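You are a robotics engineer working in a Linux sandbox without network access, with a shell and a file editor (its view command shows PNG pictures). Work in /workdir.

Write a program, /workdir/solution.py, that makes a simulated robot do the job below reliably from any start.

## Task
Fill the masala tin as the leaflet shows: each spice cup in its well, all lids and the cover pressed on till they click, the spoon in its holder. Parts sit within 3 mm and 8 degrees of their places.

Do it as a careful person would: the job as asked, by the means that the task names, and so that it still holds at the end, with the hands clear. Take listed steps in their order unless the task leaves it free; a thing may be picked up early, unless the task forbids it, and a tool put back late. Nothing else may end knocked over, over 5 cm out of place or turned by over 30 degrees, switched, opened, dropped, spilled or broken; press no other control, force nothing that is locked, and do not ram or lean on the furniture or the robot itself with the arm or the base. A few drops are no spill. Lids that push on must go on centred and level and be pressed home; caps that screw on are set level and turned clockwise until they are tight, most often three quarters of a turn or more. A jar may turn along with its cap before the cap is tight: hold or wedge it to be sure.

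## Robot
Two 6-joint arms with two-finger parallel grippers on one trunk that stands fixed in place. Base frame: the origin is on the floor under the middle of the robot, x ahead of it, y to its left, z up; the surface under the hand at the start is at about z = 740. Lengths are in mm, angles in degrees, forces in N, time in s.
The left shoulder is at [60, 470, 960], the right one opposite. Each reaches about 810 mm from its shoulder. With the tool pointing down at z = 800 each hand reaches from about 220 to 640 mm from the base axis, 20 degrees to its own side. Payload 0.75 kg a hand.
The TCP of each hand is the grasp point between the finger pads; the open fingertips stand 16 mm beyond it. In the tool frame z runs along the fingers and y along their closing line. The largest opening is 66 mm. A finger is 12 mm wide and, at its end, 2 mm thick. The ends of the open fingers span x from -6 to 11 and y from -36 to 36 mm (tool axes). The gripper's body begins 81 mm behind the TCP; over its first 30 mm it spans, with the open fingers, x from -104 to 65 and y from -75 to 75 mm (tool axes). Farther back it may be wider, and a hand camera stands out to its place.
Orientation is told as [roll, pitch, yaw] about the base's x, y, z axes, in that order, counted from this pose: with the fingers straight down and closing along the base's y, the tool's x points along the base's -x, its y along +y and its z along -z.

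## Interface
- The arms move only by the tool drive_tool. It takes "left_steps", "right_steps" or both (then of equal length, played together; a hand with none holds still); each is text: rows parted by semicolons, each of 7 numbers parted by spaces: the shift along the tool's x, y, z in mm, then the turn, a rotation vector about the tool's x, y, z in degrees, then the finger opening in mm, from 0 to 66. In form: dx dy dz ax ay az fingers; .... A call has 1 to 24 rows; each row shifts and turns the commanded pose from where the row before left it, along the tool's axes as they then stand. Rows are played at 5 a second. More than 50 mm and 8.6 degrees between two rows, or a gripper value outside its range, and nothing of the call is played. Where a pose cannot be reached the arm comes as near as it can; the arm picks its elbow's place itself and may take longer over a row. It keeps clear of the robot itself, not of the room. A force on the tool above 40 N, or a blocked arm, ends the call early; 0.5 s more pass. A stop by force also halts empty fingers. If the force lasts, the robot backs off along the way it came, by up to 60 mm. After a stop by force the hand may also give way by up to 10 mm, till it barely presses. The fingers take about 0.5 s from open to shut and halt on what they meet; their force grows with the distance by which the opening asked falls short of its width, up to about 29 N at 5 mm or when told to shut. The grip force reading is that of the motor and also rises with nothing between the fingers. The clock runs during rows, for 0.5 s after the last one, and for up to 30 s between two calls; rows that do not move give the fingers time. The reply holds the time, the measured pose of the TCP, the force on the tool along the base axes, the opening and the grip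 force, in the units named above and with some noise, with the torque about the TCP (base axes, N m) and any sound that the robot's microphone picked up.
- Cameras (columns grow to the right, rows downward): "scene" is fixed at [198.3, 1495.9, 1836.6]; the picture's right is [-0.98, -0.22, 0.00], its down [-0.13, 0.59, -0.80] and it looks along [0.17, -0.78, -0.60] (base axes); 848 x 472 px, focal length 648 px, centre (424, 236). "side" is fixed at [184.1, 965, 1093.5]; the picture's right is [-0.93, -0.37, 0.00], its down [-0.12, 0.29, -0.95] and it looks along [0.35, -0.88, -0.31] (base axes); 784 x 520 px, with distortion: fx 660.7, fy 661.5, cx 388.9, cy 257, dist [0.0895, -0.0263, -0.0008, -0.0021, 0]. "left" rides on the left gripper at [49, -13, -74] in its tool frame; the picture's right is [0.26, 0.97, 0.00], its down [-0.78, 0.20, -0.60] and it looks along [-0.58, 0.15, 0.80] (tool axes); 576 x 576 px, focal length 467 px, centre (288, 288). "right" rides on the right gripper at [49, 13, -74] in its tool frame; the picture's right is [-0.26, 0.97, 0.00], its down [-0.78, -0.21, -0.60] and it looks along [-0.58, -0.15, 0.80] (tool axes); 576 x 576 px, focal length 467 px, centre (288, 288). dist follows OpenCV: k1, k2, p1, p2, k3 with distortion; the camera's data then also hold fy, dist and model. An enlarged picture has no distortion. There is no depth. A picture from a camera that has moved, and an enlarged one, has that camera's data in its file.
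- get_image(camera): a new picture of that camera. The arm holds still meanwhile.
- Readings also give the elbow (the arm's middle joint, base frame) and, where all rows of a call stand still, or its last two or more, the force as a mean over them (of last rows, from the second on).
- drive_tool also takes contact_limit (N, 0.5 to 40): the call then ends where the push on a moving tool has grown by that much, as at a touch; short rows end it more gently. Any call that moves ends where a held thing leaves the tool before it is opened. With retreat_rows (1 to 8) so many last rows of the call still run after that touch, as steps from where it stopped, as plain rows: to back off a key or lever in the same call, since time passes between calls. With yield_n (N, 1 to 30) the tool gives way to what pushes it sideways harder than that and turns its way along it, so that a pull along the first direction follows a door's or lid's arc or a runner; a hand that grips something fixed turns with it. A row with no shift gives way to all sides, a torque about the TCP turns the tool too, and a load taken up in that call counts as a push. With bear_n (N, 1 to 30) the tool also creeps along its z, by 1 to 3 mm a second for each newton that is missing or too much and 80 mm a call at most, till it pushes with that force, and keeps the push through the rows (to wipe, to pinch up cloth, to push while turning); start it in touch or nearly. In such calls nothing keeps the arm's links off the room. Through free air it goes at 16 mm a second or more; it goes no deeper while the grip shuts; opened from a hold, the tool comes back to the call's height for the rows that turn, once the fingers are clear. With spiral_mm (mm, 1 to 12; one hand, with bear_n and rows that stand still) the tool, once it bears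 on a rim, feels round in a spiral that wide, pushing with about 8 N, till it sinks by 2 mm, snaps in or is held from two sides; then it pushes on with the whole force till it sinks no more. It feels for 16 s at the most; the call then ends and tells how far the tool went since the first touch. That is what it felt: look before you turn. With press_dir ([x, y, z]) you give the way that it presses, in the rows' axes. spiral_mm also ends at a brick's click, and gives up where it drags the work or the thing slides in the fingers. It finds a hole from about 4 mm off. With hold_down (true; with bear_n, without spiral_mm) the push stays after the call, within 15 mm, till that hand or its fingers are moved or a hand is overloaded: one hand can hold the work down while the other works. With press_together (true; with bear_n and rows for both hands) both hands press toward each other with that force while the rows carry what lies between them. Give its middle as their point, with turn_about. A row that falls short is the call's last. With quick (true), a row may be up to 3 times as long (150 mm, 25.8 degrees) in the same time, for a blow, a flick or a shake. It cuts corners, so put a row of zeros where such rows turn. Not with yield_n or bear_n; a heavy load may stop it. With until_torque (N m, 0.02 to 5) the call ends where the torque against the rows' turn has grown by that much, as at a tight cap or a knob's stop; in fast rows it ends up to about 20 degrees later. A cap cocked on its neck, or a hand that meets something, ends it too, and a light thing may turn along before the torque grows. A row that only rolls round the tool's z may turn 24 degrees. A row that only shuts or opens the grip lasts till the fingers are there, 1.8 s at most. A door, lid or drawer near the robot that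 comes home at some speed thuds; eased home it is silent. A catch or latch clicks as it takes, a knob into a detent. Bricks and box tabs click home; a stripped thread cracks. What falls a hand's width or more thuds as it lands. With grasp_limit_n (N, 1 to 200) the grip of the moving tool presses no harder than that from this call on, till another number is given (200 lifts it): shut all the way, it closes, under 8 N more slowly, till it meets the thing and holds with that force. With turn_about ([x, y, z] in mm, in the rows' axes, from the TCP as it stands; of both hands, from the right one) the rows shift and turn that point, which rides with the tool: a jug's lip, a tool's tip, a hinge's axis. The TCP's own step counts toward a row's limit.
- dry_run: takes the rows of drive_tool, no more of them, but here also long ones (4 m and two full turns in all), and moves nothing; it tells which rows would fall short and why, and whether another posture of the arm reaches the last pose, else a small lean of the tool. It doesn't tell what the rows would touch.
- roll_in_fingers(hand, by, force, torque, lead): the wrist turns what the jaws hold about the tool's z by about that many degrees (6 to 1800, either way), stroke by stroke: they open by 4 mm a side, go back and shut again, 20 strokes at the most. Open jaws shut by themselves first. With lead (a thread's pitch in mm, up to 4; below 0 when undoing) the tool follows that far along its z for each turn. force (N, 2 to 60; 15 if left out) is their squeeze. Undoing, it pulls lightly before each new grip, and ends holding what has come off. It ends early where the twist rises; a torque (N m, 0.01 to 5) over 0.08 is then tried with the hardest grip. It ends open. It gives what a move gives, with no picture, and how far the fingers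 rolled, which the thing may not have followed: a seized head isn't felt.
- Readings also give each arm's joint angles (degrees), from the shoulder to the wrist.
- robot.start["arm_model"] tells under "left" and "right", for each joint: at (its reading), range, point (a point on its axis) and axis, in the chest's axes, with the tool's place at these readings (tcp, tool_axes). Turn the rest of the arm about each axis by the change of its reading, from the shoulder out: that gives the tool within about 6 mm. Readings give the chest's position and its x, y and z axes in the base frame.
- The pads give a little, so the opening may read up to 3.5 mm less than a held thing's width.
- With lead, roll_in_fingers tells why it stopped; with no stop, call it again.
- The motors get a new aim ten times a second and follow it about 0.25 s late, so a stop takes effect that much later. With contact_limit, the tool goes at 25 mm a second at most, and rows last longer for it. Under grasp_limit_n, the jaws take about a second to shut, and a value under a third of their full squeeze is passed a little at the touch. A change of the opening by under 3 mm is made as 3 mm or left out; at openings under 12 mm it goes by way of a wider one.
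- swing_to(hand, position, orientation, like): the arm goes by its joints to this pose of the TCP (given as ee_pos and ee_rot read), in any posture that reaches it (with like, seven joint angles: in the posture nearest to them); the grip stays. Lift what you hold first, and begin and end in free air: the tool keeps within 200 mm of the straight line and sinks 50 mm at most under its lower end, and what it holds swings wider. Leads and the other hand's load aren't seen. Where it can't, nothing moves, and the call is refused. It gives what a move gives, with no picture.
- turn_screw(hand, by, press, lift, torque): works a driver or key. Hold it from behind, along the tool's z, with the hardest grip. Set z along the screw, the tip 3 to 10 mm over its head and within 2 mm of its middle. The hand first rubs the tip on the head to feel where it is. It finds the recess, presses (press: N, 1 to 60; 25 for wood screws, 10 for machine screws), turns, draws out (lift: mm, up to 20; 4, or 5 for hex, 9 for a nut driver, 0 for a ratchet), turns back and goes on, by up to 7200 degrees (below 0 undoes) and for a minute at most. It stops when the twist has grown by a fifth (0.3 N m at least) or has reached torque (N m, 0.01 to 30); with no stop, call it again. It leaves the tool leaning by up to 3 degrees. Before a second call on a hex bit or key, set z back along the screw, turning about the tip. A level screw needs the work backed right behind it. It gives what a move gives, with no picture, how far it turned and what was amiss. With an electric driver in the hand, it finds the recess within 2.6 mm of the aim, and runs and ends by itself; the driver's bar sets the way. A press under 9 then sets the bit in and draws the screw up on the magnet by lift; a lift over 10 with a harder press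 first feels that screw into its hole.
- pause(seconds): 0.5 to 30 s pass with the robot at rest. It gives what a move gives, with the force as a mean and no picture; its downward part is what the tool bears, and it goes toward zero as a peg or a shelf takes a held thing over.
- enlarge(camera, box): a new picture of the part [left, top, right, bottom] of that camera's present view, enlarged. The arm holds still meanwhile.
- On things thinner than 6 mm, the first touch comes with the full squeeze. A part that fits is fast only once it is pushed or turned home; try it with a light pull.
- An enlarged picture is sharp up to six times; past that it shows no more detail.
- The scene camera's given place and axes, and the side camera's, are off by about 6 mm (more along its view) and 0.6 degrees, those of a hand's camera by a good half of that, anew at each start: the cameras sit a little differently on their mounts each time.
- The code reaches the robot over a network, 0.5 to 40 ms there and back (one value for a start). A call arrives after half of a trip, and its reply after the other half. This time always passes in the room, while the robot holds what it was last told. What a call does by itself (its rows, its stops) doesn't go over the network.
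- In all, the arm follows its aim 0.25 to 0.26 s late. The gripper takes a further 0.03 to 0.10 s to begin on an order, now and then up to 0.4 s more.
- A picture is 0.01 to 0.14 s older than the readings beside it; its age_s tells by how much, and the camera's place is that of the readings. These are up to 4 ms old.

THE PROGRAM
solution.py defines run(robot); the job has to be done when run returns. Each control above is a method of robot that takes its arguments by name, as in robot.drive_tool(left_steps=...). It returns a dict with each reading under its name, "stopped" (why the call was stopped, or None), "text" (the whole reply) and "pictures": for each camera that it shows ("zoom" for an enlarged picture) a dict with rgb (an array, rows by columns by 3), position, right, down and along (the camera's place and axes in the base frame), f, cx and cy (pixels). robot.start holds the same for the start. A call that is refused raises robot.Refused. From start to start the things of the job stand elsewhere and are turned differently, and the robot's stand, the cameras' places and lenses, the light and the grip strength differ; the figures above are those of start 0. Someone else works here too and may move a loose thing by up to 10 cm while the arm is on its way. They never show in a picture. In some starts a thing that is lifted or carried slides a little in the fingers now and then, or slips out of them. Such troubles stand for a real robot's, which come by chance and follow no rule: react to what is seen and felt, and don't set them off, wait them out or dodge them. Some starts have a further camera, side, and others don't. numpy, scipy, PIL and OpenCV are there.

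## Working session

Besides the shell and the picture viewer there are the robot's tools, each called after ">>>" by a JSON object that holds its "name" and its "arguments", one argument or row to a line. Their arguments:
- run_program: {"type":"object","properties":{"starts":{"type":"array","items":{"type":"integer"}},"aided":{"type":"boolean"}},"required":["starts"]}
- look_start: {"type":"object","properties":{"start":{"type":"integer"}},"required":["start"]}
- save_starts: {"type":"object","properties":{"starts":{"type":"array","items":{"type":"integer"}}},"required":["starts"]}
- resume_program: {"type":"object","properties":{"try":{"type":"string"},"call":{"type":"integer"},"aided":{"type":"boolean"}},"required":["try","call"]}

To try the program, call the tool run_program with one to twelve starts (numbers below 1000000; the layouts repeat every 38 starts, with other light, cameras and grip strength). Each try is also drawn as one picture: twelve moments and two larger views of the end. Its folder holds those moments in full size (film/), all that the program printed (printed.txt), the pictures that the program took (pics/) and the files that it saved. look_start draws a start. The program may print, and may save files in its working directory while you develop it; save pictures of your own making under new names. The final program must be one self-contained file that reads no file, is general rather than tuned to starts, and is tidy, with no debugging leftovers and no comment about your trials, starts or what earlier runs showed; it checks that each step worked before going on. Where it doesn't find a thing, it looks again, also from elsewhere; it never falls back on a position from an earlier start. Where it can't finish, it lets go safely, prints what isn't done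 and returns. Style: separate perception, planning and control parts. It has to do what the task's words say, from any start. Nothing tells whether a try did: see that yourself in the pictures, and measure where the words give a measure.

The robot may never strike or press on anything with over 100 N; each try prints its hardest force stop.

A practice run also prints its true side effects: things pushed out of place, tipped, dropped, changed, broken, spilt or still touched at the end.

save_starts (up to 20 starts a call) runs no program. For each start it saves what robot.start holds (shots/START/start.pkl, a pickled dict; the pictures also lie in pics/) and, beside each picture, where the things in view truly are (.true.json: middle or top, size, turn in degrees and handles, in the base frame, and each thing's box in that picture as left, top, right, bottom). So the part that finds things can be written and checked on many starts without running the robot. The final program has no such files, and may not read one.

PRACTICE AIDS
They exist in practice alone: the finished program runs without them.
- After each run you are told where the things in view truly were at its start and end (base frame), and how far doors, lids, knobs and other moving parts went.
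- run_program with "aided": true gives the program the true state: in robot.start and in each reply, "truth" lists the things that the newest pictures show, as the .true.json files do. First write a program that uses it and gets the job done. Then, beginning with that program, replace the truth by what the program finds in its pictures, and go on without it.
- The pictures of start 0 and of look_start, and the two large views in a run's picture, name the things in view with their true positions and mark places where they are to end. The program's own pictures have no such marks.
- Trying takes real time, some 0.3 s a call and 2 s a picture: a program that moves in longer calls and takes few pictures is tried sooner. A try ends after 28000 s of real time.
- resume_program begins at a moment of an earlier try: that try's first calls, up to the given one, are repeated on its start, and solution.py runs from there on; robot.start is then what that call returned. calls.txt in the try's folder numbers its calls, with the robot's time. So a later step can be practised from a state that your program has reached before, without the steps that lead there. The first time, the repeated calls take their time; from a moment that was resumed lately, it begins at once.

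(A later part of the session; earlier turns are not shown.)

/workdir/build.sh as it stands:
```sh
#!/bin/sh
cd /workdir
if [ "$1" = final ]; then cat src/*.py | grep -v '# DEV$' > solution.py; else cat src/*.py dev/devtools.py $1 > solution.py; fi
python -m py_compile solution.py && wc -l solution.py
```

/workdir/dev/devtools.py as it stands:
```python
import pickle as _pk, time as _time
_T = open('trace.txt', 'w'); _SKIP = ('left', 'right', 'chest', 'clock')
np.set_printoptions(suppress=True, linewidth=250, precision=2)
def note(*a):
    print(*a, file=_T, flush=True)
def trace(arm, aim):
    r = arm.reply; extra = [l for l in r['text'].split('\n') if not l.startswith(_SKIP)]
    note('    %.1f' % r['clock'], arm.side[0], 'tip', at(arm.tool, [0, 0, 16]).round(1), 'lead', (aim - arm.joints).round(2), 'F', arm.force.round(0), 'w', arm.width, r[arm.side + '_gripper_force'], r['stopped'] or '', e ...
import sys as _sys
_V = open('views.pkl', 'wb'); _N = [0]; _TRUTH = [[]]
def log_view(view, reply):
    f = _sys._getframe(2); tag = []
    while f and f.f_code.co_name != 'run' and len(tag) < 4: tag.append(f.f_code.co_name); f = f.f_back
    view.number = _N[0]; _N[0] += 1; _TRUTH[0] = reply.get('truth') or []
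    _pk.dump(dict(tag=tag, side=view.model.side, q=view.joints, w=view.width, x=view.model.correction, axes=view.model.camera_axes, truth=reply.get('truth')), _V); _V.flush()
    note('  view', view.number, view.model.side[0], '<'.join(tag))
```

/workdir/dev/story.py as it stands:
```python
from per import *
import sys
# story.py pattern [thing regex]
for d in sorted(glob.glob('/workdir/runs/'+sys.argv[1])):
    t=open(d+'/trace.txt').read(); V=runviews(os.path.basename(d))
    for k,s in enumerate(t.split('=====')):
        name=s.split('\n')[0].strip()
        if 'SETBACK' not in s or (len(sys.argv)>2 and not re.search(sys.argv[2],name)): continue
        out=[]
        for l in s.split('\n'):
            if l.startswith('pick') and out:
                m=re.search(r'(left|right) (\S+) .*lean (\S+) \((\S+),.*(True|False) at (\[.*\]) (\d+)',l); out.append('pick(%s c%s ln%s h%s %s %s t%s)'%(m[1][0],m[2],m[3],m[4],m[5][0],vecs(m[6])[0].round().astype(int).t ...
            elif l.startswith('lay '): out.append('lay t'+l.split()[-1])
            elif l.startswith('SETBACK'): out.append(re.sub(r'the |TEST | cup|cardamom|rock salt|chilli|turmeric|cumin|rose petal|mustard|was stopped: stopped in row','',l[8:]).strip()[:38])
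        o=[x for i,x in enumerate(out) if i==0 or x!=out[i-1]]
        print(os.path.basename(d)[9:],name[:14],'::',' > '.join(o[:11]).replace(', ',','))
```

>>> {"name": "run_program", "arguments": {
  "starts": [32,55,26,37],
  "aided": true
}}

```text
start 32: the program ran to its end; ended at 1481 s after 521 calls; force stops 0; side effects: db spoon on the floor; picture: runs/024_start32/film.png
truly, at the start (base frame, mm): round spice tin middle [471.0, -91.0, 772.0], turned -97.0 degrees; cardamom cup middle [413.0, 215.0, 766.0], turned -90.0 degrees; turmeric cup middle [308.0, 97.0, 766.0], turned -70.0 degrees; chilli cup middle [592.0, 391.0, 758.0], turned -165.0 degrees; rock salt cup middle [331.0, 228.0, 766.0], turned 108.0 degrees; mustard seed cup middle [413.0, 130.0, 766.0], turned -90.0 degrees; rose petal cup middle [332.0, 396.0, 758.0], turned -34.0 degrees; cumin cup middle [413.0, 300.0, 766.0], turned -90.0 degrees; brass spice spoon middle [581.0, 130.0, 787.0], turned -90.0 degrees; clear cup lid middle [497.0, 215.0, 759.0], turned 90.0 degrees; clear cup lid middle [497.0, 130.0, 759.0], turned 90.0 degrees; clear cup lid middle [551.0, 301.0, 759.0], turned 4.0 degrees; clear cup lid middle [683.0, 277.0, 751.0], turned -178.0 degrees; clear cup lid middle [363.0, -263.0, 759.0], turned -172.0 degrees; clear cup lid middle [342.0, -388.0, 759.0], turned 84.0 degrees; clear cup lid middle [332.0, -473.0, 759.0], turned 84.0 degrees
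truly, at the end (base frame, mm): round spice tin middle [345.0, -57.0, 772.0], turned -100.0 degrees; cardamom cup middle [347.0, -44.0, 762.0], turned 162.0 degrees; turmeric cup middle [308.0, 97.0, 766.0], turned -70.0 degrees; chilli cup middle [592.0, 391.0, 758.0], turned -165.0 degrees; rock salt cup middle [331.0, 228.0, 766.0], turned 108.0 degrees; mustard seed cup middle [413.0, 130.0, 766.0], turned -90.0 degrees; rose petal cup middle [332.0, 396.0, 758.0], turned -34.0 degrees; cumin cup middle [413.0, 300.0, 766.0], turned -90.0 degrees; brass spice spoon middle [176.0, -171.0, 4.0], turned 134.0 degrees; clear cup lid middle [497.0, 215.0, 759.0], turned 90.0 degrees; clear cup lid middle [497.0, 130.0, 759.0], turned 90.0 degrees; clear cup lid middle [551.0, 301.0, 759.0], turned 4.0 degrees; clear cup lid middle [683.0, 277.0, 751.0], turned -178.0 degrees; clear cup lid middle [363.0, -263.0, 759.0], turned -172.0 degrees; clear cup lid middle [342.0, -388.0, 759.0], turned 84.0 degrees; clear cup lid middle [332.0, -473.0, 759.0], turned 84.0 degrees
spoon 0 the fingers do not hold the spoon

start 55: the program ran to its end; ended at 1308 s after 391 calls; force stops 0; side effects: none; picture: runs/024_start55/film.png
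truly, at the start (base frame, mm): round spice tin middle [455.0, -84.0, 772.0], turned -106.0 degrees; cardamom cup middle [496.0, 216.0, 766.0], turned -55.0 degrees; turmeric cup middle [329.0, 130.0, 766.0], turned -90.0 degrees; chilli cup middle [394.0, 378.0, 758.0], turned -127.0 degrees; rock salt cup middle [300.0, 374.0, 758.0], turned 171.0 degrees; mustard seed cup middle [413.0, 130.0, 766.0], turned -90.0 degrees; rose petal cup middle [329.0, 215.0, 766.0], turned -90.0 degrees; cumin cup middle [413.0, 300.0, 766.0], turned -90.0 degrees; brass spice spoon middle [581.0, 130.0, 787.0], turned -90.0 degrees; clear cup lid middle [522.0, 388.0, 751.0], turned 76.0 degrees; clear cup lid middle [497.0, 130.0, 759.0], turned 90.0 degrees; clear cup lid middle [628.0, 316.0, 757.0], turned 177.0 degrees; clear cup lid middle [614.0, 210.0, 759.0], turned 155.0 degrees; clear cup lid middle [329.0, -290.0, 759.0], turned 90.0 degrees; clear cup lid middle [545.0, -533.0, 751.0], turned 104.0 degrees; clear cup lid middle [306.0, -457.0, 759.0], turned 87.0 degrees
truly, at the end (base frame, mm): round spice tin middle [344.0, -36.0, 772.0], turned -106.0 degrees; cardamom cup middle [347.0, -24.0, 762.0], turned -52.0 degrees; turmeric cup middle [329.0, 130.0, 766.0], turned -90.0 degrees; chilli cup middle [394.0, 378.0, 758.0], turned -127.0 degrees; rock salt cup middle [300.0, 374.0, 758.0], turned 171.0 degrees; mustard seed cup middle [413.0, 130.0, 766.0], turned -90.0 degrees; rose petal cup middle [329.0, 215.0, 766.0], turned -90.0 degrees; cumin cup middle [413.0, 300.0, 766.0], turned -90.0 degrees; brass spice spoon middle [456.0, 11.0, 779.0], turned -99.0 degrees; clear cup lid middle [522.0, 388.0, 751.0], turned 76.0 degrees; clear cup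 lid middle [497.0, 130.0, 759.0], turned 90.0 degrees; clear cup lid middle [628.0, 316.0, 757.0], turned 177.0 degrees; clear cup lid middle [614.0, 210.0, 759.0], turned 154.0 degrees; clear cup lid middle [329.0, -290.0, 759.0], turned 90.0 degrees; clear cup lid middle [545.0, -533.0, 751.0], turned 104.0 degrees; clear cup lid middle [306.0, -457.0, 759.0], turned 87.0 degrees
setup there is no way to grip the cardamom cup
spoon 0 there is no way to grip the spoon

start 26: the program ran to its end; ended at 1773 s after 618 calls; force stops 0; side effects: none; picture: runs/024_start26/film.png
truly, at the start (base frame, mm): round spice tin middle [480.0, -8.0, 772.0], turned 11.0 degrees; cardamom cup middle [383.0, 256.0, 766.0], turned 179.0 degrees; turmeric cup middle [282.0, 182.0, 764.0], turned 20.0 degrees; chilli cup middle [497.0, 350.0, 766.0], turned -90.0 degrees; rock salt cup middle [493.0, 259.0, 766.0], turned -172.0 degrees; mustard seed cup middle [413.0, 180.0, 766.0], turned -90.0 degrees; rose petal cup middle [423.0, 445.0, 758.0], turned 137.0 degrees; cumin cup middle [413.0, 350.0, 766.0], turned -90.0 degrees; brass spice spoon middle [581.0, 180.0, 787.0], turned -90.0 degrees; clear cup lid middle [330.0, 457.0, 751.0], turned 31.0 degrees; clear cup lid middle [497.0, 180.0, 759.0], turned 90.0 degrees; clear cup lid middle [596.0, 374.0, 759.0], turned -127.0 degrees; clear cup lid middle [608.0, 250.0, 759.0], turned -110.0 degrees; clear cup lid middle [437.0, -199.0, 759.0], turned -17.0 degrees; clear cup lid middle [332.0, -307.0, 759.0], turned -39.0 degrees; clear cup lid middle [335.0, -434.0, 759.0], turned 167.0 degrees
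truly, at the end (base frame, mm): round spice tin middle [360.0, 27.0, 772.0], turned 13.0 degrees; cardamom cup middle [348.0, 24.0, 762.0], turned -23.0 degrees; turmeric cup middle [282.0, 182.0, 764.0], turned 20.0 degrees; chilli cup middle [497.0, 350.0, 766.0], turned -90.0 degrees; rock salt cup middle [493.0, 259.0, 766.0], turned -172.0 degrees; mustard seed cup middle [413.0, 180.0, 766.0], turned -90.0 degrees; rose petal cup middle [423.0, 445.0, 758.0], turned 137.0 degrees; cumin cup middle [413.0, 350.0, 766.0], turned -90.0 degrees; brass spice spoon middle [461.0, 50.0, 787.0], turned 20.0 degrees; clear cup lid middle [330.0, 457.0, 751.0], turned 31.0 degrees; clear cup lid middle [497.0, 180.0, 759.0], turned 90.0 degrees; clear cup lid middle [596.0, 374.0, 759.0], turned -127.0 degrees; clear cup lid middle [608.0, 250.0, 759.0], turned -110.0 degrees; clear cup lid middle [437.0, -199.0, 759.0], turned -17.0 degrees; clear cup lid middle [332.0, -307.0, 759.0], turned -39.0 degrees; clear cup lid middle [335.0, -434.0, 759.0], turned 167.0 degrees
spoon 1 the spoon was not made out

start 37: the program ran to its end; ended at 1350 s after 505 calls; force stops 0; side effects: db spoon on the floor; picture: runs/024_start37/film.png
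truly, at the start (base frame, mm): round spice tin middle [445.0, 4.0, 772.0], turned -172.0 degrees; cardamom cup middle [362.0, 501.0, 758.0], turned -54.0 degrees; turmeric cup middle [298.0, 173.0, 763.0], turned -114.0 degrees; chilli cup middle [497.0, 400.0, 766.0], turned -90.0 degrees; rock salt cup middle [395.0, 409.0, 766.0], turned 3.0 degrees; mustard seed cup middle [388.0, 177.0, 764.0], turned 53.0 degrees; rose petal cup middle [528.0, 498.0, 758.0], turned 12.0 degrees; cumin cup middle [367.0, 314.0, 766.0], turned -59.0 degrees; brass spice spoon middle [581.0, 230.0, 787.0], turned -90.0 degrees; clear cup lid middle [497.0, 315.0, 759.0], turned 90.0 degrees; clear cup lid middle [497.0, 230.0, 759.0], turned 90.0 degrees; clear cup lid middle [581.0, 400.0, 759.0], turned 90.0 degrees; clear cup lid middle [678.0, 341.0, 751.0], turned -9.0 degrees; clear cup lid middle [349.0, -171.0, 759.0], turned 99.0 degrees; clear cup lid middle [316.0, -318.0, 759.0], turned -33.0 degrees; clear cup lid middle [317.0, -430.0, 757.0], turned 26.0 degrees
truly, at the end (base frame, mm): round spice tin middle [332.0, 16.0, 772.0], turned -171.0 degrees; cardamom cup middle [345.0, 18.0, 762.0], turned -108.0 degrees; turmeric cup middle [298.0, 173.0, 763.0], turned -114.0 degrees; chilli cup middle [497.0, 400.0, 766.0], turned -90.0 degrees; rock salt cup middle [395.0, 409.0, 766.0], turned 3.0 degrees; mustard seed cup middle [388.0, 177.0, 764.0], turned 53.0 degrees; rose petal cup middle [528.0, 498.0, 758.0], turned 12.0 degrees; cumin cup middle [367.0, 314.0, 766.0], turned -59.0 degrees; brass spice spoon middle [307.0, -200.0, 4.0], turned 44.0 degrees; clear cup lid middle [497.0, 315.0, 759.0], turned 90.0 degrees; clear cup lid middle [497.0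, 230.0, 759.0], turned 90.0 degrees; clear cup lid middle [581.0, 400.0, 759.0], turned 90.0 degrees; clear cup lid middle [678.0, 341.0, 751.0], turned -9.0 degrees; clear cup lid middle [349.0, -171.0, 759.0], turned 99.0 degrees; clear cup lid middle [316.0, -318.0, 759.0], turned -33.0 degrees; clear cup lid middle [317.0, -430.0, 757.0], turned 26.0 degrees
setup there is no way to grip the cardamom cup
spoon 0 there is no way to grip the spoon
```

```bash
cd /workdir/dev && python story.py '024_*'
```

```text
26 cardamom cup 0 :: lay t81 > needs another grip > pick(l c6.84 ln68 h-18 F [486,598,767] t89) > lay t20 > needs another grip > pick(l c0.11 ln0 h-5 T [504,575,776] t0)
26 spoon 0 :: DROP spoon > pick(l c0.34 ln-12 h0.7 T [577,181,811] t4)
26 spoon 0 :: DROP spoon > pick(l c11.03 ln28 h0 T [688,96,800] t30) > fingers do not hold spoon > pick(l c25.78 ln-20 h0 T [706,98,795] t34) > fingers do not hold spoon > pick(l cinf ln-48 h0.7 T [720,92,796] t27) > there is no way to grip spoon > pick(l cinf ln-48 h0.7 T [713,91,799] t27) > there is no way to grip spoon > spoon was not made out > pick(r c8.91 ln32 h0 T [728,-489,768] t61)
32 cardamom cup 0 :: lay t77 > needs another grip > pick(l c2.89 ln32 h-5 T [466,506,768] t89)
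32 spoon 0 :: DROP spoon > pick(r c7.88 ln56 h0 T [315,-30,812] t88) > fingers do not hold spoon > pick(r c6.17 ln56 h0 T [318,-17,814] t89) > fingers do not hold spoon > pick(r cinf ln-48 h0.7 T [694,-21,787] t51) > there is no way to grip spoon > spoon was not made out > pick(r c22.95 ln-36 h0 T [735,-110,825] t22) > fingers do not hold spoon > pick(r c2.18 ln-20 h0.7 T [701,-132,827] t32)
37 spoon 0 :: DROP spoon > pick(l c17.85 ln76 h0 F [342,99,814] t87) > fingers do not hold spoon > pick(l c19.49 ln88 h0 F [331,90,813] t89) > lay t83 > spoon needs another grip > pick(l c22.55 ln44 h0 T [452,590,741] t82) > spoon is not where it was > spoon was not made out > pick(l c1.47 ln-24 h0.7 T [705,175,801] t25) > fingers do not hold spoon
55 spoon 0 :: DROP spoon > pick(r c4.34 ln-16 h0.7 T [726,-222,825] t45) > spoon is no longer under hand > pick(r cinf ln-48 h0.7 T [789,-95,824] t49) > there is no way to grip spoon > pick(r cinf ln-48 h0.7 T [772,-109,811] t50) > there is no way to grip spoon > pick(r cinf ln-48 h0.7 T [774,-122,818] t1) > there is no way to grip spoon > pick(r cinf ln-48 h0.7 T [762,-128,827] t28) > there is no way to grip spoon
```

```bash
cd /workdir && ./build.sh && wc -l src/*.py && cat src/10_geometry.py src/20_perception.py
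```

```text
1876 solution.py
  199 src/10_geometry.py
  318 src/20_perception.py
  260 src/22_shapes.py
   54 src/24_calibration.py
  142 src/26_scene.py
  281 src/30_planning.py
  158 src/40_control.py
  448 src/50_job.py
 1860 total
"""Fills the masala tin: spice cups, their lids, the cover and the spoon.

Parts: geometry, perception, planning, control and the job itself.
Lengths are in mm, angles in degrees; poses are 4 x 4 matrices in the base frame.
"""
import collections
import copy
import functools
import itertools
import re
from typing import NamedTuple

import cv2
import numpy as np
from scipy.optimize import least_squares, linear_sum_assignment
from scipy.spatial.transform import Rotation

# The leaflet's order. Well 0 is the middle one; 1 to 6 follow anticlockwise from the spoon holder.
LEAFLET = [('cardamom', 0), ('rock salt', 3), ('chilli', 2), ('turmeric', 1),
           ('cumin', 6), ('rose petal', 5), ('mustard', 4)]

# =============================================================================
# Geometry
# =============================================================================

TABLE = 740.0
UP = np.array([0.0, 0.0, 1.0])
FINGERS_DOWN = np.diag([-1.0, 1.0, -1.0])
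norm = np.linalg.norm


def unit(v):
    return v / np.maximum(norm(v, axis=-1, keepdims=True), 1e-9)


def wrap(angle, period=360.0):
    return (angle + period / 2) % period - period / 2


def turn(vector):
    """Rotation matrix of a rotation vector."""
    return cv2.Rodrigues(np.radians(np.asarray(vector, float)))[0]


def turn_vector(matrix):
    return Rotation.from_matrix(matrix).as_rotvec(degrees=True)


def about_x(angle):
    return turn([angle, 0, 0])


def about_y(angle):
    return turn([0, angle, 0])


def about_z(angle):
    return turn([0, 0, angle])


def heading(v):
    return np.degrees(np.arctan2(v[1], v[0]))


def towards(angle):
    a = np.radians(angle)
    return np.stack([np.cos(a), np.sin(a), np.zeros_like(a)], -1)


def angle_between(a, b):
    return np.degrees(np.arccos(np.clip(unit(a) @ unit(b), -1, 1)))


def swing(a, b):
    """The shortest rotation that takes direction a to direction b."""
    return turn(unit(np.cross(a, b)) * angle_between(a, b))


def frame(position=(0, 0, 0), axes=None):
    pose = np.eye(4)
    pose[:3, 3] = position
    if axes is not None:
        pose[:3, :3] = axes
    return pose


def inverse(pose):
    return frame(-pose[:3, :3].T @ pose[:3, 3], pose[:3, :3].T)


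def at(pose, points=(0, 0, 0)):
    """Points given in a pose's own axes, told in the axes that the pose is given in."""
    return np.asarray(points, float) @ pose[:3, :3].T + pose[:3, 3]


def shifted(pose, shift):
    return frame(shift) @ pose


def nudged(pose, step):
    """The pose after a shift and a turn, both in its own axes."""
    return pose @ frame(step[:3], turn(step[3:]))


def blend(a, b, t):
    return frame(at(a) + t * (at(b) - at(a)), a[:3, :3] @ turn(t * turn_vector(a[:3, :3].T @ b[:3, :3])))


def gap(a, b):
    """Distance and angle between two poses."""
    cosine = (np.sum(a[:3, :3] * b[:3, :3]) - 1) / 2
    return norm(at(a) - at(b)), np.degrees(np.arccos(np.clip(cosine, -1, 1)))


def apart(a, b):
    """Level distance between two poses."""
    return norm(a[:2, 3] - b[:2, 3])


def tilt(pose):
    return angle_between(pose[:3, 2], UP)


def level(pose):
    """The pose set flat on the table."""
    return frame([*pose[:2, 3], TABLE], about_z(heading(pose[:3, 0])))


def spun(angles):
    """Poses that are only turned about z."""
    return np.array([frame(axes=about_z(angle)) for angle in angles])


class ArmModel:
    """Kinematics of one arm, with a correction from the motors' readings to the true pose.

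    The correction holds a shift and a turn of the shoulder, an offset for each
    joint, and a shift and a turn of the camera on its mount.
    """

    ELBOW = np.array([59.55, 0.0, 300.0])
    FOREARM = 300.0
    HAND = 199.8
    LOWEST = np.array([-175.0, -104.0, 2.0, -175.0, -105.0, -175.0])
    HIGHEST = np.array([175.0, 70.0, 178.0, 175.0, 126.0, 175.0])

    def __init__(self, side, camera_axes=None, correction=None):
        self.side = side
        self.sign = -1 if side == 'left' else 1
        self.camera_axes, self.camera_gains = camera_axes, np.ones(3, np.float32)
        self.correct(np.zeros(18) if correction is None else correction)

    def correct(self, correction):
        self.correction = correction
        self.shoulder = nudged(frame([60.0, -470.0 * self.sign, 960.0]), correction[:6])
        self.offsets = correction[6:12]
        lens = np.array([48.6, 12.9 * self.sign, -74.1]) + correction[12:15]
        self.mount = frame(lens, self.camera_axes) @ frame(axes=turn(correction[15:]))

    def tool(self, joints):
        q = joints + self.offsets
        upper = about_z(self.sign * q[0]) @ about_y(q[1])
        fore = upper @ about_y(q[2])
        hand = fore @ about_z(self.sign * q[3]) @ about_y(q[4]) @ about_z(self.sign * q[5])
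        return self.shoulder @ frame(upper @ self.ELBOW + fore[:, 2] * self.FOREARM + hand[:, 2] * self.HAND, hand)

    def joints(self, tool):
        """Joint readings, elbow up, for one tool pose or a stack of them; NaN beyond reach."""
        local = inverse(self.shoulder) @ tool
        x, y, z = np.moveaxis(local[..., :3, 3] - self.HAND * local[..., :3, 2], -1, 0)
        out, a, b = np.hypot(x, y), norm(self.ELBOW), self.FOREARM
        span, crank = np.hypot(out, z), np.arctan2(self.ELBOW[0], self.ELBOW[2])
        waist = np.arctan2(y, x)
        with np.errstate(invalid='ignore'):
            upper = np.arctan2(out, z) - np.arccos((a * a + span ** 2 - b * b) / (2 * a * span)) - crank
            elbow = np.arccos((span ** 2 - a * a - b * b) / (2 * a * b)) + crank
        rows = np.moveaxis(local[..., :3, :3], (-2, -1), (0, 1))
        ahead = np.cos(waist) * rows[0] + np.sin(waist) * rows[1]
        across = np.cos(waist) * rows[1] - np.sin(waist) * rows[0]
        under = np.cos(upper + elbow) * ahead - np.sin(upper + elbow) * rows[2]
        along = np.sin(upper + elbow) * ahead + np.cos(upper + elbow) * rows[2]
        angles = [self.sign * waist, upper, elbow, self.sign * np.arctan2(across[2], under[2]),
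                  np.arccos(np.clip(along[2], -1, 1)), self.sign * np.arctan2(along[1], -along[0])]
        return np.degrees(np.stack(angles, -1)) - self.offsets

    def jacobian(self, joints, point):
        """Shift of a point of the tool and turn of the tool, for a degree of each joint."""
        tool, moved = self.tool(joints), np.array([self.tool(joints + step) for step in np.eye(6) / 10])
        return 10 * np.c_[(moved - tool)[:, :3] @ [*point, 1], turn_vector(moved[:, :3, :3] @ tool[:3, :3].T)].T

    def raised(self, tool, height):
        """A tool pose raised by a height, or as far as the arm reaches."""
        tools = [shifted(tool, UP * lift) for lift in np.linspace(height, 0, 11)]
        return next((higher for higher in tools if self.joints(higher)[2] > 17), tool)

    def distance(self, point):
        return norm((point - at(self.shoulder))[..., :2], axis=-1)


# =============================================================================
# Perception
# =============================================================================

ANY, DARK, GREY, BRASS, STEEL = range(5)  # how the inside of an outline differs from its outside

# What a shut finger and its carriage hide from the hand's camera (tool axes).
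FINGER_PARTS = [np.array([[7.7, 0, 17], [7.7, 2, 17], [-2.5, 0, 17], [-28, 7, -55], [19.5, 31, -45], [25, 6, -45]]),
                np.array([[x, y, z] for y in (7, 40) for x, z in ((17, -36), (26, -44), (27, -70), (-20, -70))])]

WOOD = np.float32([156, 126, 88])
CELL = 2.0
GRID = np.stack(np.meshgrid(np.arange(150, 950, CELL), np.arange(-800, 800, CELL), [0], indexing='ij'), -1)[:, :, 0]


class View:
    """A picture from a hand camera, with the joint readings that it was taken at."""

    def __init__(self, picture, joints, width, model):
        self.rgb, self.focal = picture['rgb'], picture['f']
        self.centre = np.array([picture['cx'], picture['cy']]) - 0.5
        self.joints, self.width, self.model = joints, width, model
        self.place()

    def place(self):
        """Sets the camera's pose, and what the fingers hide, from the arm's present model."""
        self.tool = self.model.tool(self.joints)
        self.pose = self.tool @ self.model.mount
        self.open = np.pad(np.ones(np.subtract(self.rgb.shape[:2], 6), np.uint8), 3)
        for side, part in itertools.product((-1, 1), FINGER_PARTS):
            self.hide(at(self.tool, (part + [0, self.width / 2, 0]) * [1, side, 1]))

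    def hide(self, points):
        hull = cv2.convexHull(self.project(points).clip(-3e4, 3e4).astype(np.int32))
        self.open = cv2.polylines(cv2.fillConvexPoly(self.open.copy(), hull, 0), [hull], True, 0, 6)

    def from_tool(self):
        """The same view with the tool's axes in the place of the base frame."""
        view = copy.copy(self)
        view.tool, view.pose = np.eye(4), self.model.mount
        return view

    def project(self, points):
        local = at(inverse(self.pose), points)
        return self.centre + self.focal * local[..., :2] / np.maximum(local[..., 2:], 1.0)

    def on_plane(self, pixels, height):
        rays = np.c_[(pixels - self.centre) / self.focal, np.ones(len(pixels))] @ self.pose[:3, :3].T
        return at(self.pose) + rays * (height - self.pose[2, 3]) / np.minimum(rays[:, 2:], -1e-3)

    def shows(self, pixels):
        column, row = np.moveaxis(np.clip(np.rint(pixels), 0, len(self.open) - 1).astype(int), -1, 0)
        return self.open[row, column] > 0

    @functools.lru_cache(maxsize=6)
    def smooth(self, sigma):
        return cv2.GaussianBlur(self.rgb.astype(np.float32), (0, 0), sigma)

    def colours(self, pixels):
        return cv2.remap(self.smooth(0.8), pixels.astype(np.float32), None, cv2.INTER_LINEAR,
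                         borderMode=cv2.BORDER_REPLICATE) * self.model.camera_gains

    def from_above(self, height):
        """The picture laid on the grid at a height, and the cells that it shows."""
        pixels = self.project(GRID + UP * height)
        steep = norm(GRID[..., :2] - self.pose[:2, 3], axis=-1) < 1.4 * (self.pose[2, 3] - height)
        return self.colours(pixels), self.shows(pixels) & steep


def white_balance(views):
    """The gains that give the table's wood its usual colour in a camera's views."""
    colours = np.vstack([colours[shown] for colours, shown in (view.from_above(TABLE) for view in views)])
    warmth = np.log((colours[:, 0] + 3) / (colours[:, 2] + 3))
    return WOOD / np.median(colours[warmth > np.percentile(warmth, 80) - 0.15], 0)


def off_colour(colours, tint):
    """Below 1 for colours that may be a tint in light or shade."""
    return norm(np.log((colours + 3) / np.add(tint, 3)) @ [[3, 0, 0.5], [-3, -2, 0.5], [0, 2, 0.5]], axis=-1)


def camera_pose(picture):
    u, _, v = np.linalg.svd(np.stack([picture['right'], picture['down'], picture['along']], 1))
    return frame(picture['position'], u @ v)


# ---- Outlines: rows of a point, a tangent (anticlockwise as seen) and a kind of edge.

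def ring(radius, height, count=32, centre=(0, 0, 0)):
    return towards(np.arange(count) * 360 / count) * radius + UP * height + centre


def circle(radius, height, count, kind=ANY, centre=(0, 0, 0)):
    return np.c_[ring(radius, height, count, centre), np.cross(UP, ring(1, 0, count)), np.full(count, kind)]


def hole(radius, height, count, kind=ANY, centre=(0, 0, 0)):
    return circle(radius, height, count, kind, centre) * [1, 1, 1, -1, -1, -1, 1]


def lathe(*profile):
    return np.vstack([ring(radius, height) for radius, height in profile])


def silhouette(body, eye, count, kind):
    """The outline of a convex body."""
    local = (body - eye) @ swing(-UP, body.mean(0) - eye)
    corners = body[cv2.convexHull((-local[:, :2] / local[:, 2:]).astype(np.float32), returnPoints=False)[:, 0]]
    sides = np.roll(corners, -1, 0) - corners
    lengths = np.maximum(norm(np.cross(sides, unit(corners - eye)), axis=1), 1e-6)
    ends = np.cumsum(lengths)
    marks = (np.arange(count) + 0.5) / count * ends[-1]
    i = np.searchsorted(ends, marks)
    points = corners[i] + sides[i] * (1 - (ends[i] - marks) / lengths[i])[:, None]
    return np.c_[points, unit(sides[i]), np.full(count, kind)]


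def clear_of(outline, eye, body):
    """What a convex body in front of an outline leaves to be seen of it."""
    edge = silhouette(body, eye, 24, ANY)
    return outline[np.any((outline[:, :3] - eye) @ np.cross(edge[:, :3] - eye, edge[:, 3:6]).T > 0, 1)]


def sight_at(outline, eye, height):
    """Where the lines of sight to an outline cross a height."""
    points = outline[:, :3]
    part = np.clip((height - points[:, 2:]) / np.maximum(eye[2] - points[:, 2:], 1.0), 0, 1)
    return (points + (eye - points) * part)[:, :2]


def not_behind(outline, eye, centre, radius, height):
    """What an upright cylinder leaves to be seen of an outline."""
    start = outline[:, :2] - centre[:2]
    way = sight_at(outline, eye, height) - outline[:, :2]
    part = np.clip(-np.sum(start * way, 1) / np.maximum(np.sum(way * way, 1), 1e-9), 0, 1)
    return outline[(norm(start + way * part[:, None], axis=1) > radius) | (outline[:, 2] >= height)]


# ---- Fitting outlines to pictures

class Sighting:
    """A fitted pose. Support is the share of the outline in view that lies on edges."""

    def __init__(self, pose, support=0.0, share=0.0, information=None):
        self.pose, self.support, self.share, self.information = pose, support, share, information
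        self.score = support * min(share / 0.5, 1.0)

    def good(self, support, share=0.3):
        return self.support >= support and self.share >= share


def plainest(sightings, most):
    return sorted(sightings, key=lambda seen: -seen.score)[:most]


def edges_across(view, pixels, normals, kinds, reach):
    """For each place on lines across an outline: the nearest edge's offset and its strength."""
    offsets = np.arange(-reach - 2, reach + 3)
    lines = pixels[:, None] + offsets[:, None] * normals[:, None]
    along = normals[:, None, ::-1] * [1.3, -1.3]
    colours = view.colours(np.vstack([lines - along, lines, lines + along])).reshape(3, *lines.shape[:2], 3).mean(0)
    red, green, blue = np.moveaxis(colours, -1, 0)
    level = colours.mean(-1)
    cues = np.stack([level, colours.max(-1), 200 * colours.std(-1) / (level + 20), 120 * blue / (green + red + 20),
                     -colours.min(-1)])
    cue = cues[kinds, np.arange(len(kinds))]
    slope = np.where(kinds[:, None] == ANY, norm(colours[:, 2:] - colours[:, :-2], axis=-1) / 1.7,
                     cue[:, 2:] - cue[:, :-2]) / 2
    before, here, after = slope[:, :-2], slope[:, 1:-1], slope[:, 2:]
    peaks = (here > before) & (here >= after) & (here > 0.9) & view.shows(lines[:, 2:-2])
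    peaks &= here > 0.15 * cv2.dilate(np.ascontiguousarray(here), np.ones((1, 11), np.uint8))
    places = offsets[2:-2] + 0.5 * (after - before) / np.maximum(2 * here - before - after, 1e-6)
    strength = np.where(peaks, here / (np.abs(here) + np.array([2.0, 3.0, 0.8, 1.0, 3.0])[kinds, None]), 0)
    index = np.arange(2 * reach + 1)
    left = np.maximum.accumulate(np.where(peaks, index, -999), 1)
    right = np.minimum.accumulate(np.where(peaks, index, 999)[:, ::-1], 1)[:, ::-1]
    nearest = np.clip(np.where(index - left <= right - index, left, right), 0, 2 * reach)
    return np.take_along_axis(np.where(peaks, places, 0), nearest, 1), np.take_along_axis(strength, nearest, 1)


def lay_over(shape, view, pose):
    """The outline in a picture: pixels, normals, kinds, their shifts with the pose, and the share in view."""
    outline = shape(at(inverse(pose) @ view.pose))
    pixels = view.project(at(pose, outline[:, :3]))
    shown = view.shows(pixels)
    outline, pixels = outline[shown], pixels[shown]
    points = outline[:, :3]
    ways = np.array([outline[:, 3:6], *(0 * points + axis for axis in np.eye(3)),
                     *(np.cross(np.radians(axis), points) for axis in np.eye(3))])
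    flow = (view.project(at(pose, points + 0.01 * ways)) - pixels) * 100
    normals = unit(flow[0][:, ::-1] * [-1, 1])
    return pixels, normals, outline[:, 6].astype(int), np.sum(flow[1:] * normals, -1).T, shown.mean()


def fit(shape, views, guess, spread, starts=100):
    """The pose near a guess at which a shape's outline lies best on the edges in some views.

    The spread tells how far the guess may be off, in shifts and turns about its own axes.
    """
    spread = np.maximum(np.asarray(spread, float), 1e-3)
    random = np.random.default_rng(0)
    found = np.zeros(6)
    for scope, count in ((1.0, starts), (0.3, starts // 3), (0.0, 1)):
        pose = nudged(guess, found * spread)
        laid = [(view, *lay_over(shape, view, pose)) for view in views]
        laid = [entry for entry in laid if len(entry[1]) > 8]
        if not laid:
            return Sighting(guess)
        slopes = np.vstack([entry[4] for entry in laid]) * spread
        width = scope * np.percentile(norm(slopes, axis=1), 75)
        reach = int(np.clip(3 * width, 6, 90))
        places, strength = map(np.vstack, zip(*(edges_across(*entry[:4], reach) for entry in laid)))
        products = (slopes[:, :, None] * slopes[:, None]).reshape(-1, 36)
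        steps = scope * random.standard_normal((count, 6))
        steps[0] = 0
        rows = np.arange(len(slopes))
        for tolerance in np.r_[np.geomspace(max(width / 2, 1.5), 1.0, 8), 1.0]:
            moved = steps @ slopes.T
            columns = np.clip(np.rint(moved).astype(int) + reach, 0, 2 * reach)
            misses = places[rows, columns] - moved
            merit = strength[rows, columns] / (1 + (misses / (1.8 * tolerance)) ** 2) ** 2
            weights = merit / (2 * tolerance) ** 2
            information = (weights @ products).reshape(-1, 6, 6)
            pull = (weights * misses) @ slopes - (steps + found)
            steps = steps + np.linalg.solve(information + np.eye(6), pull[..., None])[..., 0]
        best = np.argmax(merit.sum(1) - 0.5 * np.sum((steps + found) ** 2, 1))
        found = found + steps[best]
    return Sighting(nudged(guess, found * spread), merit[best].mean(), max(entry[5] for entry in laid),
                    information[best] / np.outer(spread, spread))


def best_fit(shape, view, guesses, spread, starts=24):
    best = max((fit(shape, [view], guess, spread, starts) for guess in guesses), key=lambda seen: seen.score)
    return fit(shape, [view], best.pose, np.multiply(spread, 0.6), starts)


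def borne_out(shape, views, pose):
    """A pose's support in all the views that show its place."""
    sightings = [fit(shape, [view], pose, (2.5, 2.5, 2.5, 2.5, 2.5, 0), 18) for view in views]
    return np.average([0.4] + [seen.support for seen in sightings],
                      weights=[0.7] + [seen.share ** 2 for seen in sightings])


def edges_in(view):
    """The pixels on a picture's edges, and the ways that the edges run."""
    smooth = view.smooth(1.0)
    dx, dy = cv2.Sobel(smooth, -1, 1, 0), cv2.Sobel(smooth, -1, 0, 1)
    edges = cv2.Canny(dx.astype(np.int16), dy.astype(np.int16), 16, 36, L2gradient=True)
    rows, columns = np.nonzero(edges * view.open)
    channel = np.argmax(np.hypot(dx[rows, columns], dy[rows, columns]), 1)
    return np.c_[columns, rows], unit(np.c_[-dy[rows, columns, channel], dx[rows, columns, channel]])


def scan(thing, view, attitudes, heights, most, step=3, tile=48):
    """Rough sightings all over a picture: where a thing's outline meets edges that run its way, and its colour shows."""
    def sector(ways):
        return np.rint(np.arctan2(ways[:, 1], ways[:, 0]) * 16 / np.pi).astype(int) % 16

    def over_tile(corner, layers, offsets):
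        cells = np.clip(np.rint(offsets / step).astype(int) + 2 * tile, 0, 4 * tile) + corner
        return tiles[layers, cells[:, 1], cells[:, 0]].sum(0) / (len(cells) + 3)

    pixels, ways = edges_in(view)
    free = np.ones((16, *view.open.shape), np.uint8)
    for slack in (-1, 0, 1):
        free[(sector(ways) + slack) % 16, pixels[:, 1], pixels[:, 0]] = 0
    misses = np.array([cv2.distanceTransform(layer, cv2.DIST_L2, 3) / 5 for layer in free]
                      + [off_colour(view.smooth(1.0) * view.model.camera_gains, thing.tint)], np.float32)
    merits = np.pad(np.exp(-misses[:, ::step, ::step].clip(0, 5) ** 2), [(0, 0)] + 2 * [(2 * tile, 2 * tile)])
    tiles = np.lib.stride_tricks.sliding_window_view(merits, (tile, tile), (1, 2))
    places = collections.defaultdict(list)
    for corner in np.array(list(itertools.product(range(0, len(view.open) // step, tile), repeat=2))):
        middle = (corner + tile / 2) * step
        spots = np.vstack([view.on_plane(middle[None], height) for height in heights])
        distances = norm(spots - at(view.pose), axis=1)
        for pose in frame(spots.mean(0)) @ attitudes if distances.mean() < 650 else ():
            eye = at(inverse(pose) @ view.pose)
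            outline, marks = thing.outline(eye)[::2], view.project(at(pose, thing.marks(eye)[::2])) - middle
            here, ahead = (view.project(at(pose, outline[:, :3] + t * outline[:, 3:6])) - middle for t in (0, 0.1))
            for height, scale in zip(heights, distances.mean() / distances):
                scores = over_tile(corner, sector(ahead - here), scale * here) + over_tile(corner, -1, scale * marks) / 2
                pixel = (divmod(np.argmax(scores), tile)[::-1] + corner) * step
                shift = view.on_plane(pixel[None], height)[0] - spots.mean(0)
                places[tuple(pixel // 30)].append(Sighting(shifted(pose, shift), scores.max(), 1.0))
    return plainest([seen for place in places.values() for seen in plainest(place, 10)], most)


def circles_in(view, radius, height, most):
    """Middles of level circles of a radius at a height, the plainest first."""
    pixels, along = edges_in(view)
    points = view.on_plane(pixels, height)
    ways = view.on_plane(pixels + along, height) - points
    across = np.cross(unit(ways), UP) * radius
    cell, corner = np.sqrt(radius) / 2, at(view.pose)[:2] - 700
    lines = np.arange(0, 1400, cell)
    votes = sum(np.histogram2d(*(middles[:, :2] - corner).T, (lines, lines),
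                               weights=np.minimum(norm(ways, axis=1), 1.5))[0]
                for middles in (points + across, points - across))
    votes = cv2.GaussianBlur(votes, (0, 0), 1.5) * 2.25 / radius
    peaks = np.argwhere((votes == cv2.dilate(votes, np.ones((11, 11)))) & (votes > 0.15))
    peaks = sorted(peaks, key=lambda peak: -votes[tuple(peak)])[:most]
    return [np.r_[corner + (peak + 0.5) * cell, height] for peak in peaks]


def distinct(spots):
    """The indices of the spots that don't repeat an earlier one."""
    return [i for i, spot in enumerate(spots) if all(norm(spot - other) > 6 for other in spots[:i])]


def dark_spots(view, height, most):
    """Middles of dark spots about as wide as a knob, the darkest first."""
    colours, shown = view.from_above(height)
    shade = cv2.morphologyEx(np.log(colours.max(-1) + 10), cv2.MORPH_BLACKHAT, np.ones((17, 17), np.uint8))
    shade = cv2.GaussianBlur(cv2.morphologyEx(shade, cv2.MORPH_OPEN, np.ones((4, 4), np.uint8)), (0, 0), 2.5)
    peaks = (shade == cv2.dilate(shade, np.ones((15, 15)))) & (shade > 0.1) & shown
    return list(GRID[peaks][np.argsort(-shade[peaks])[:most]] + UP * height)
```

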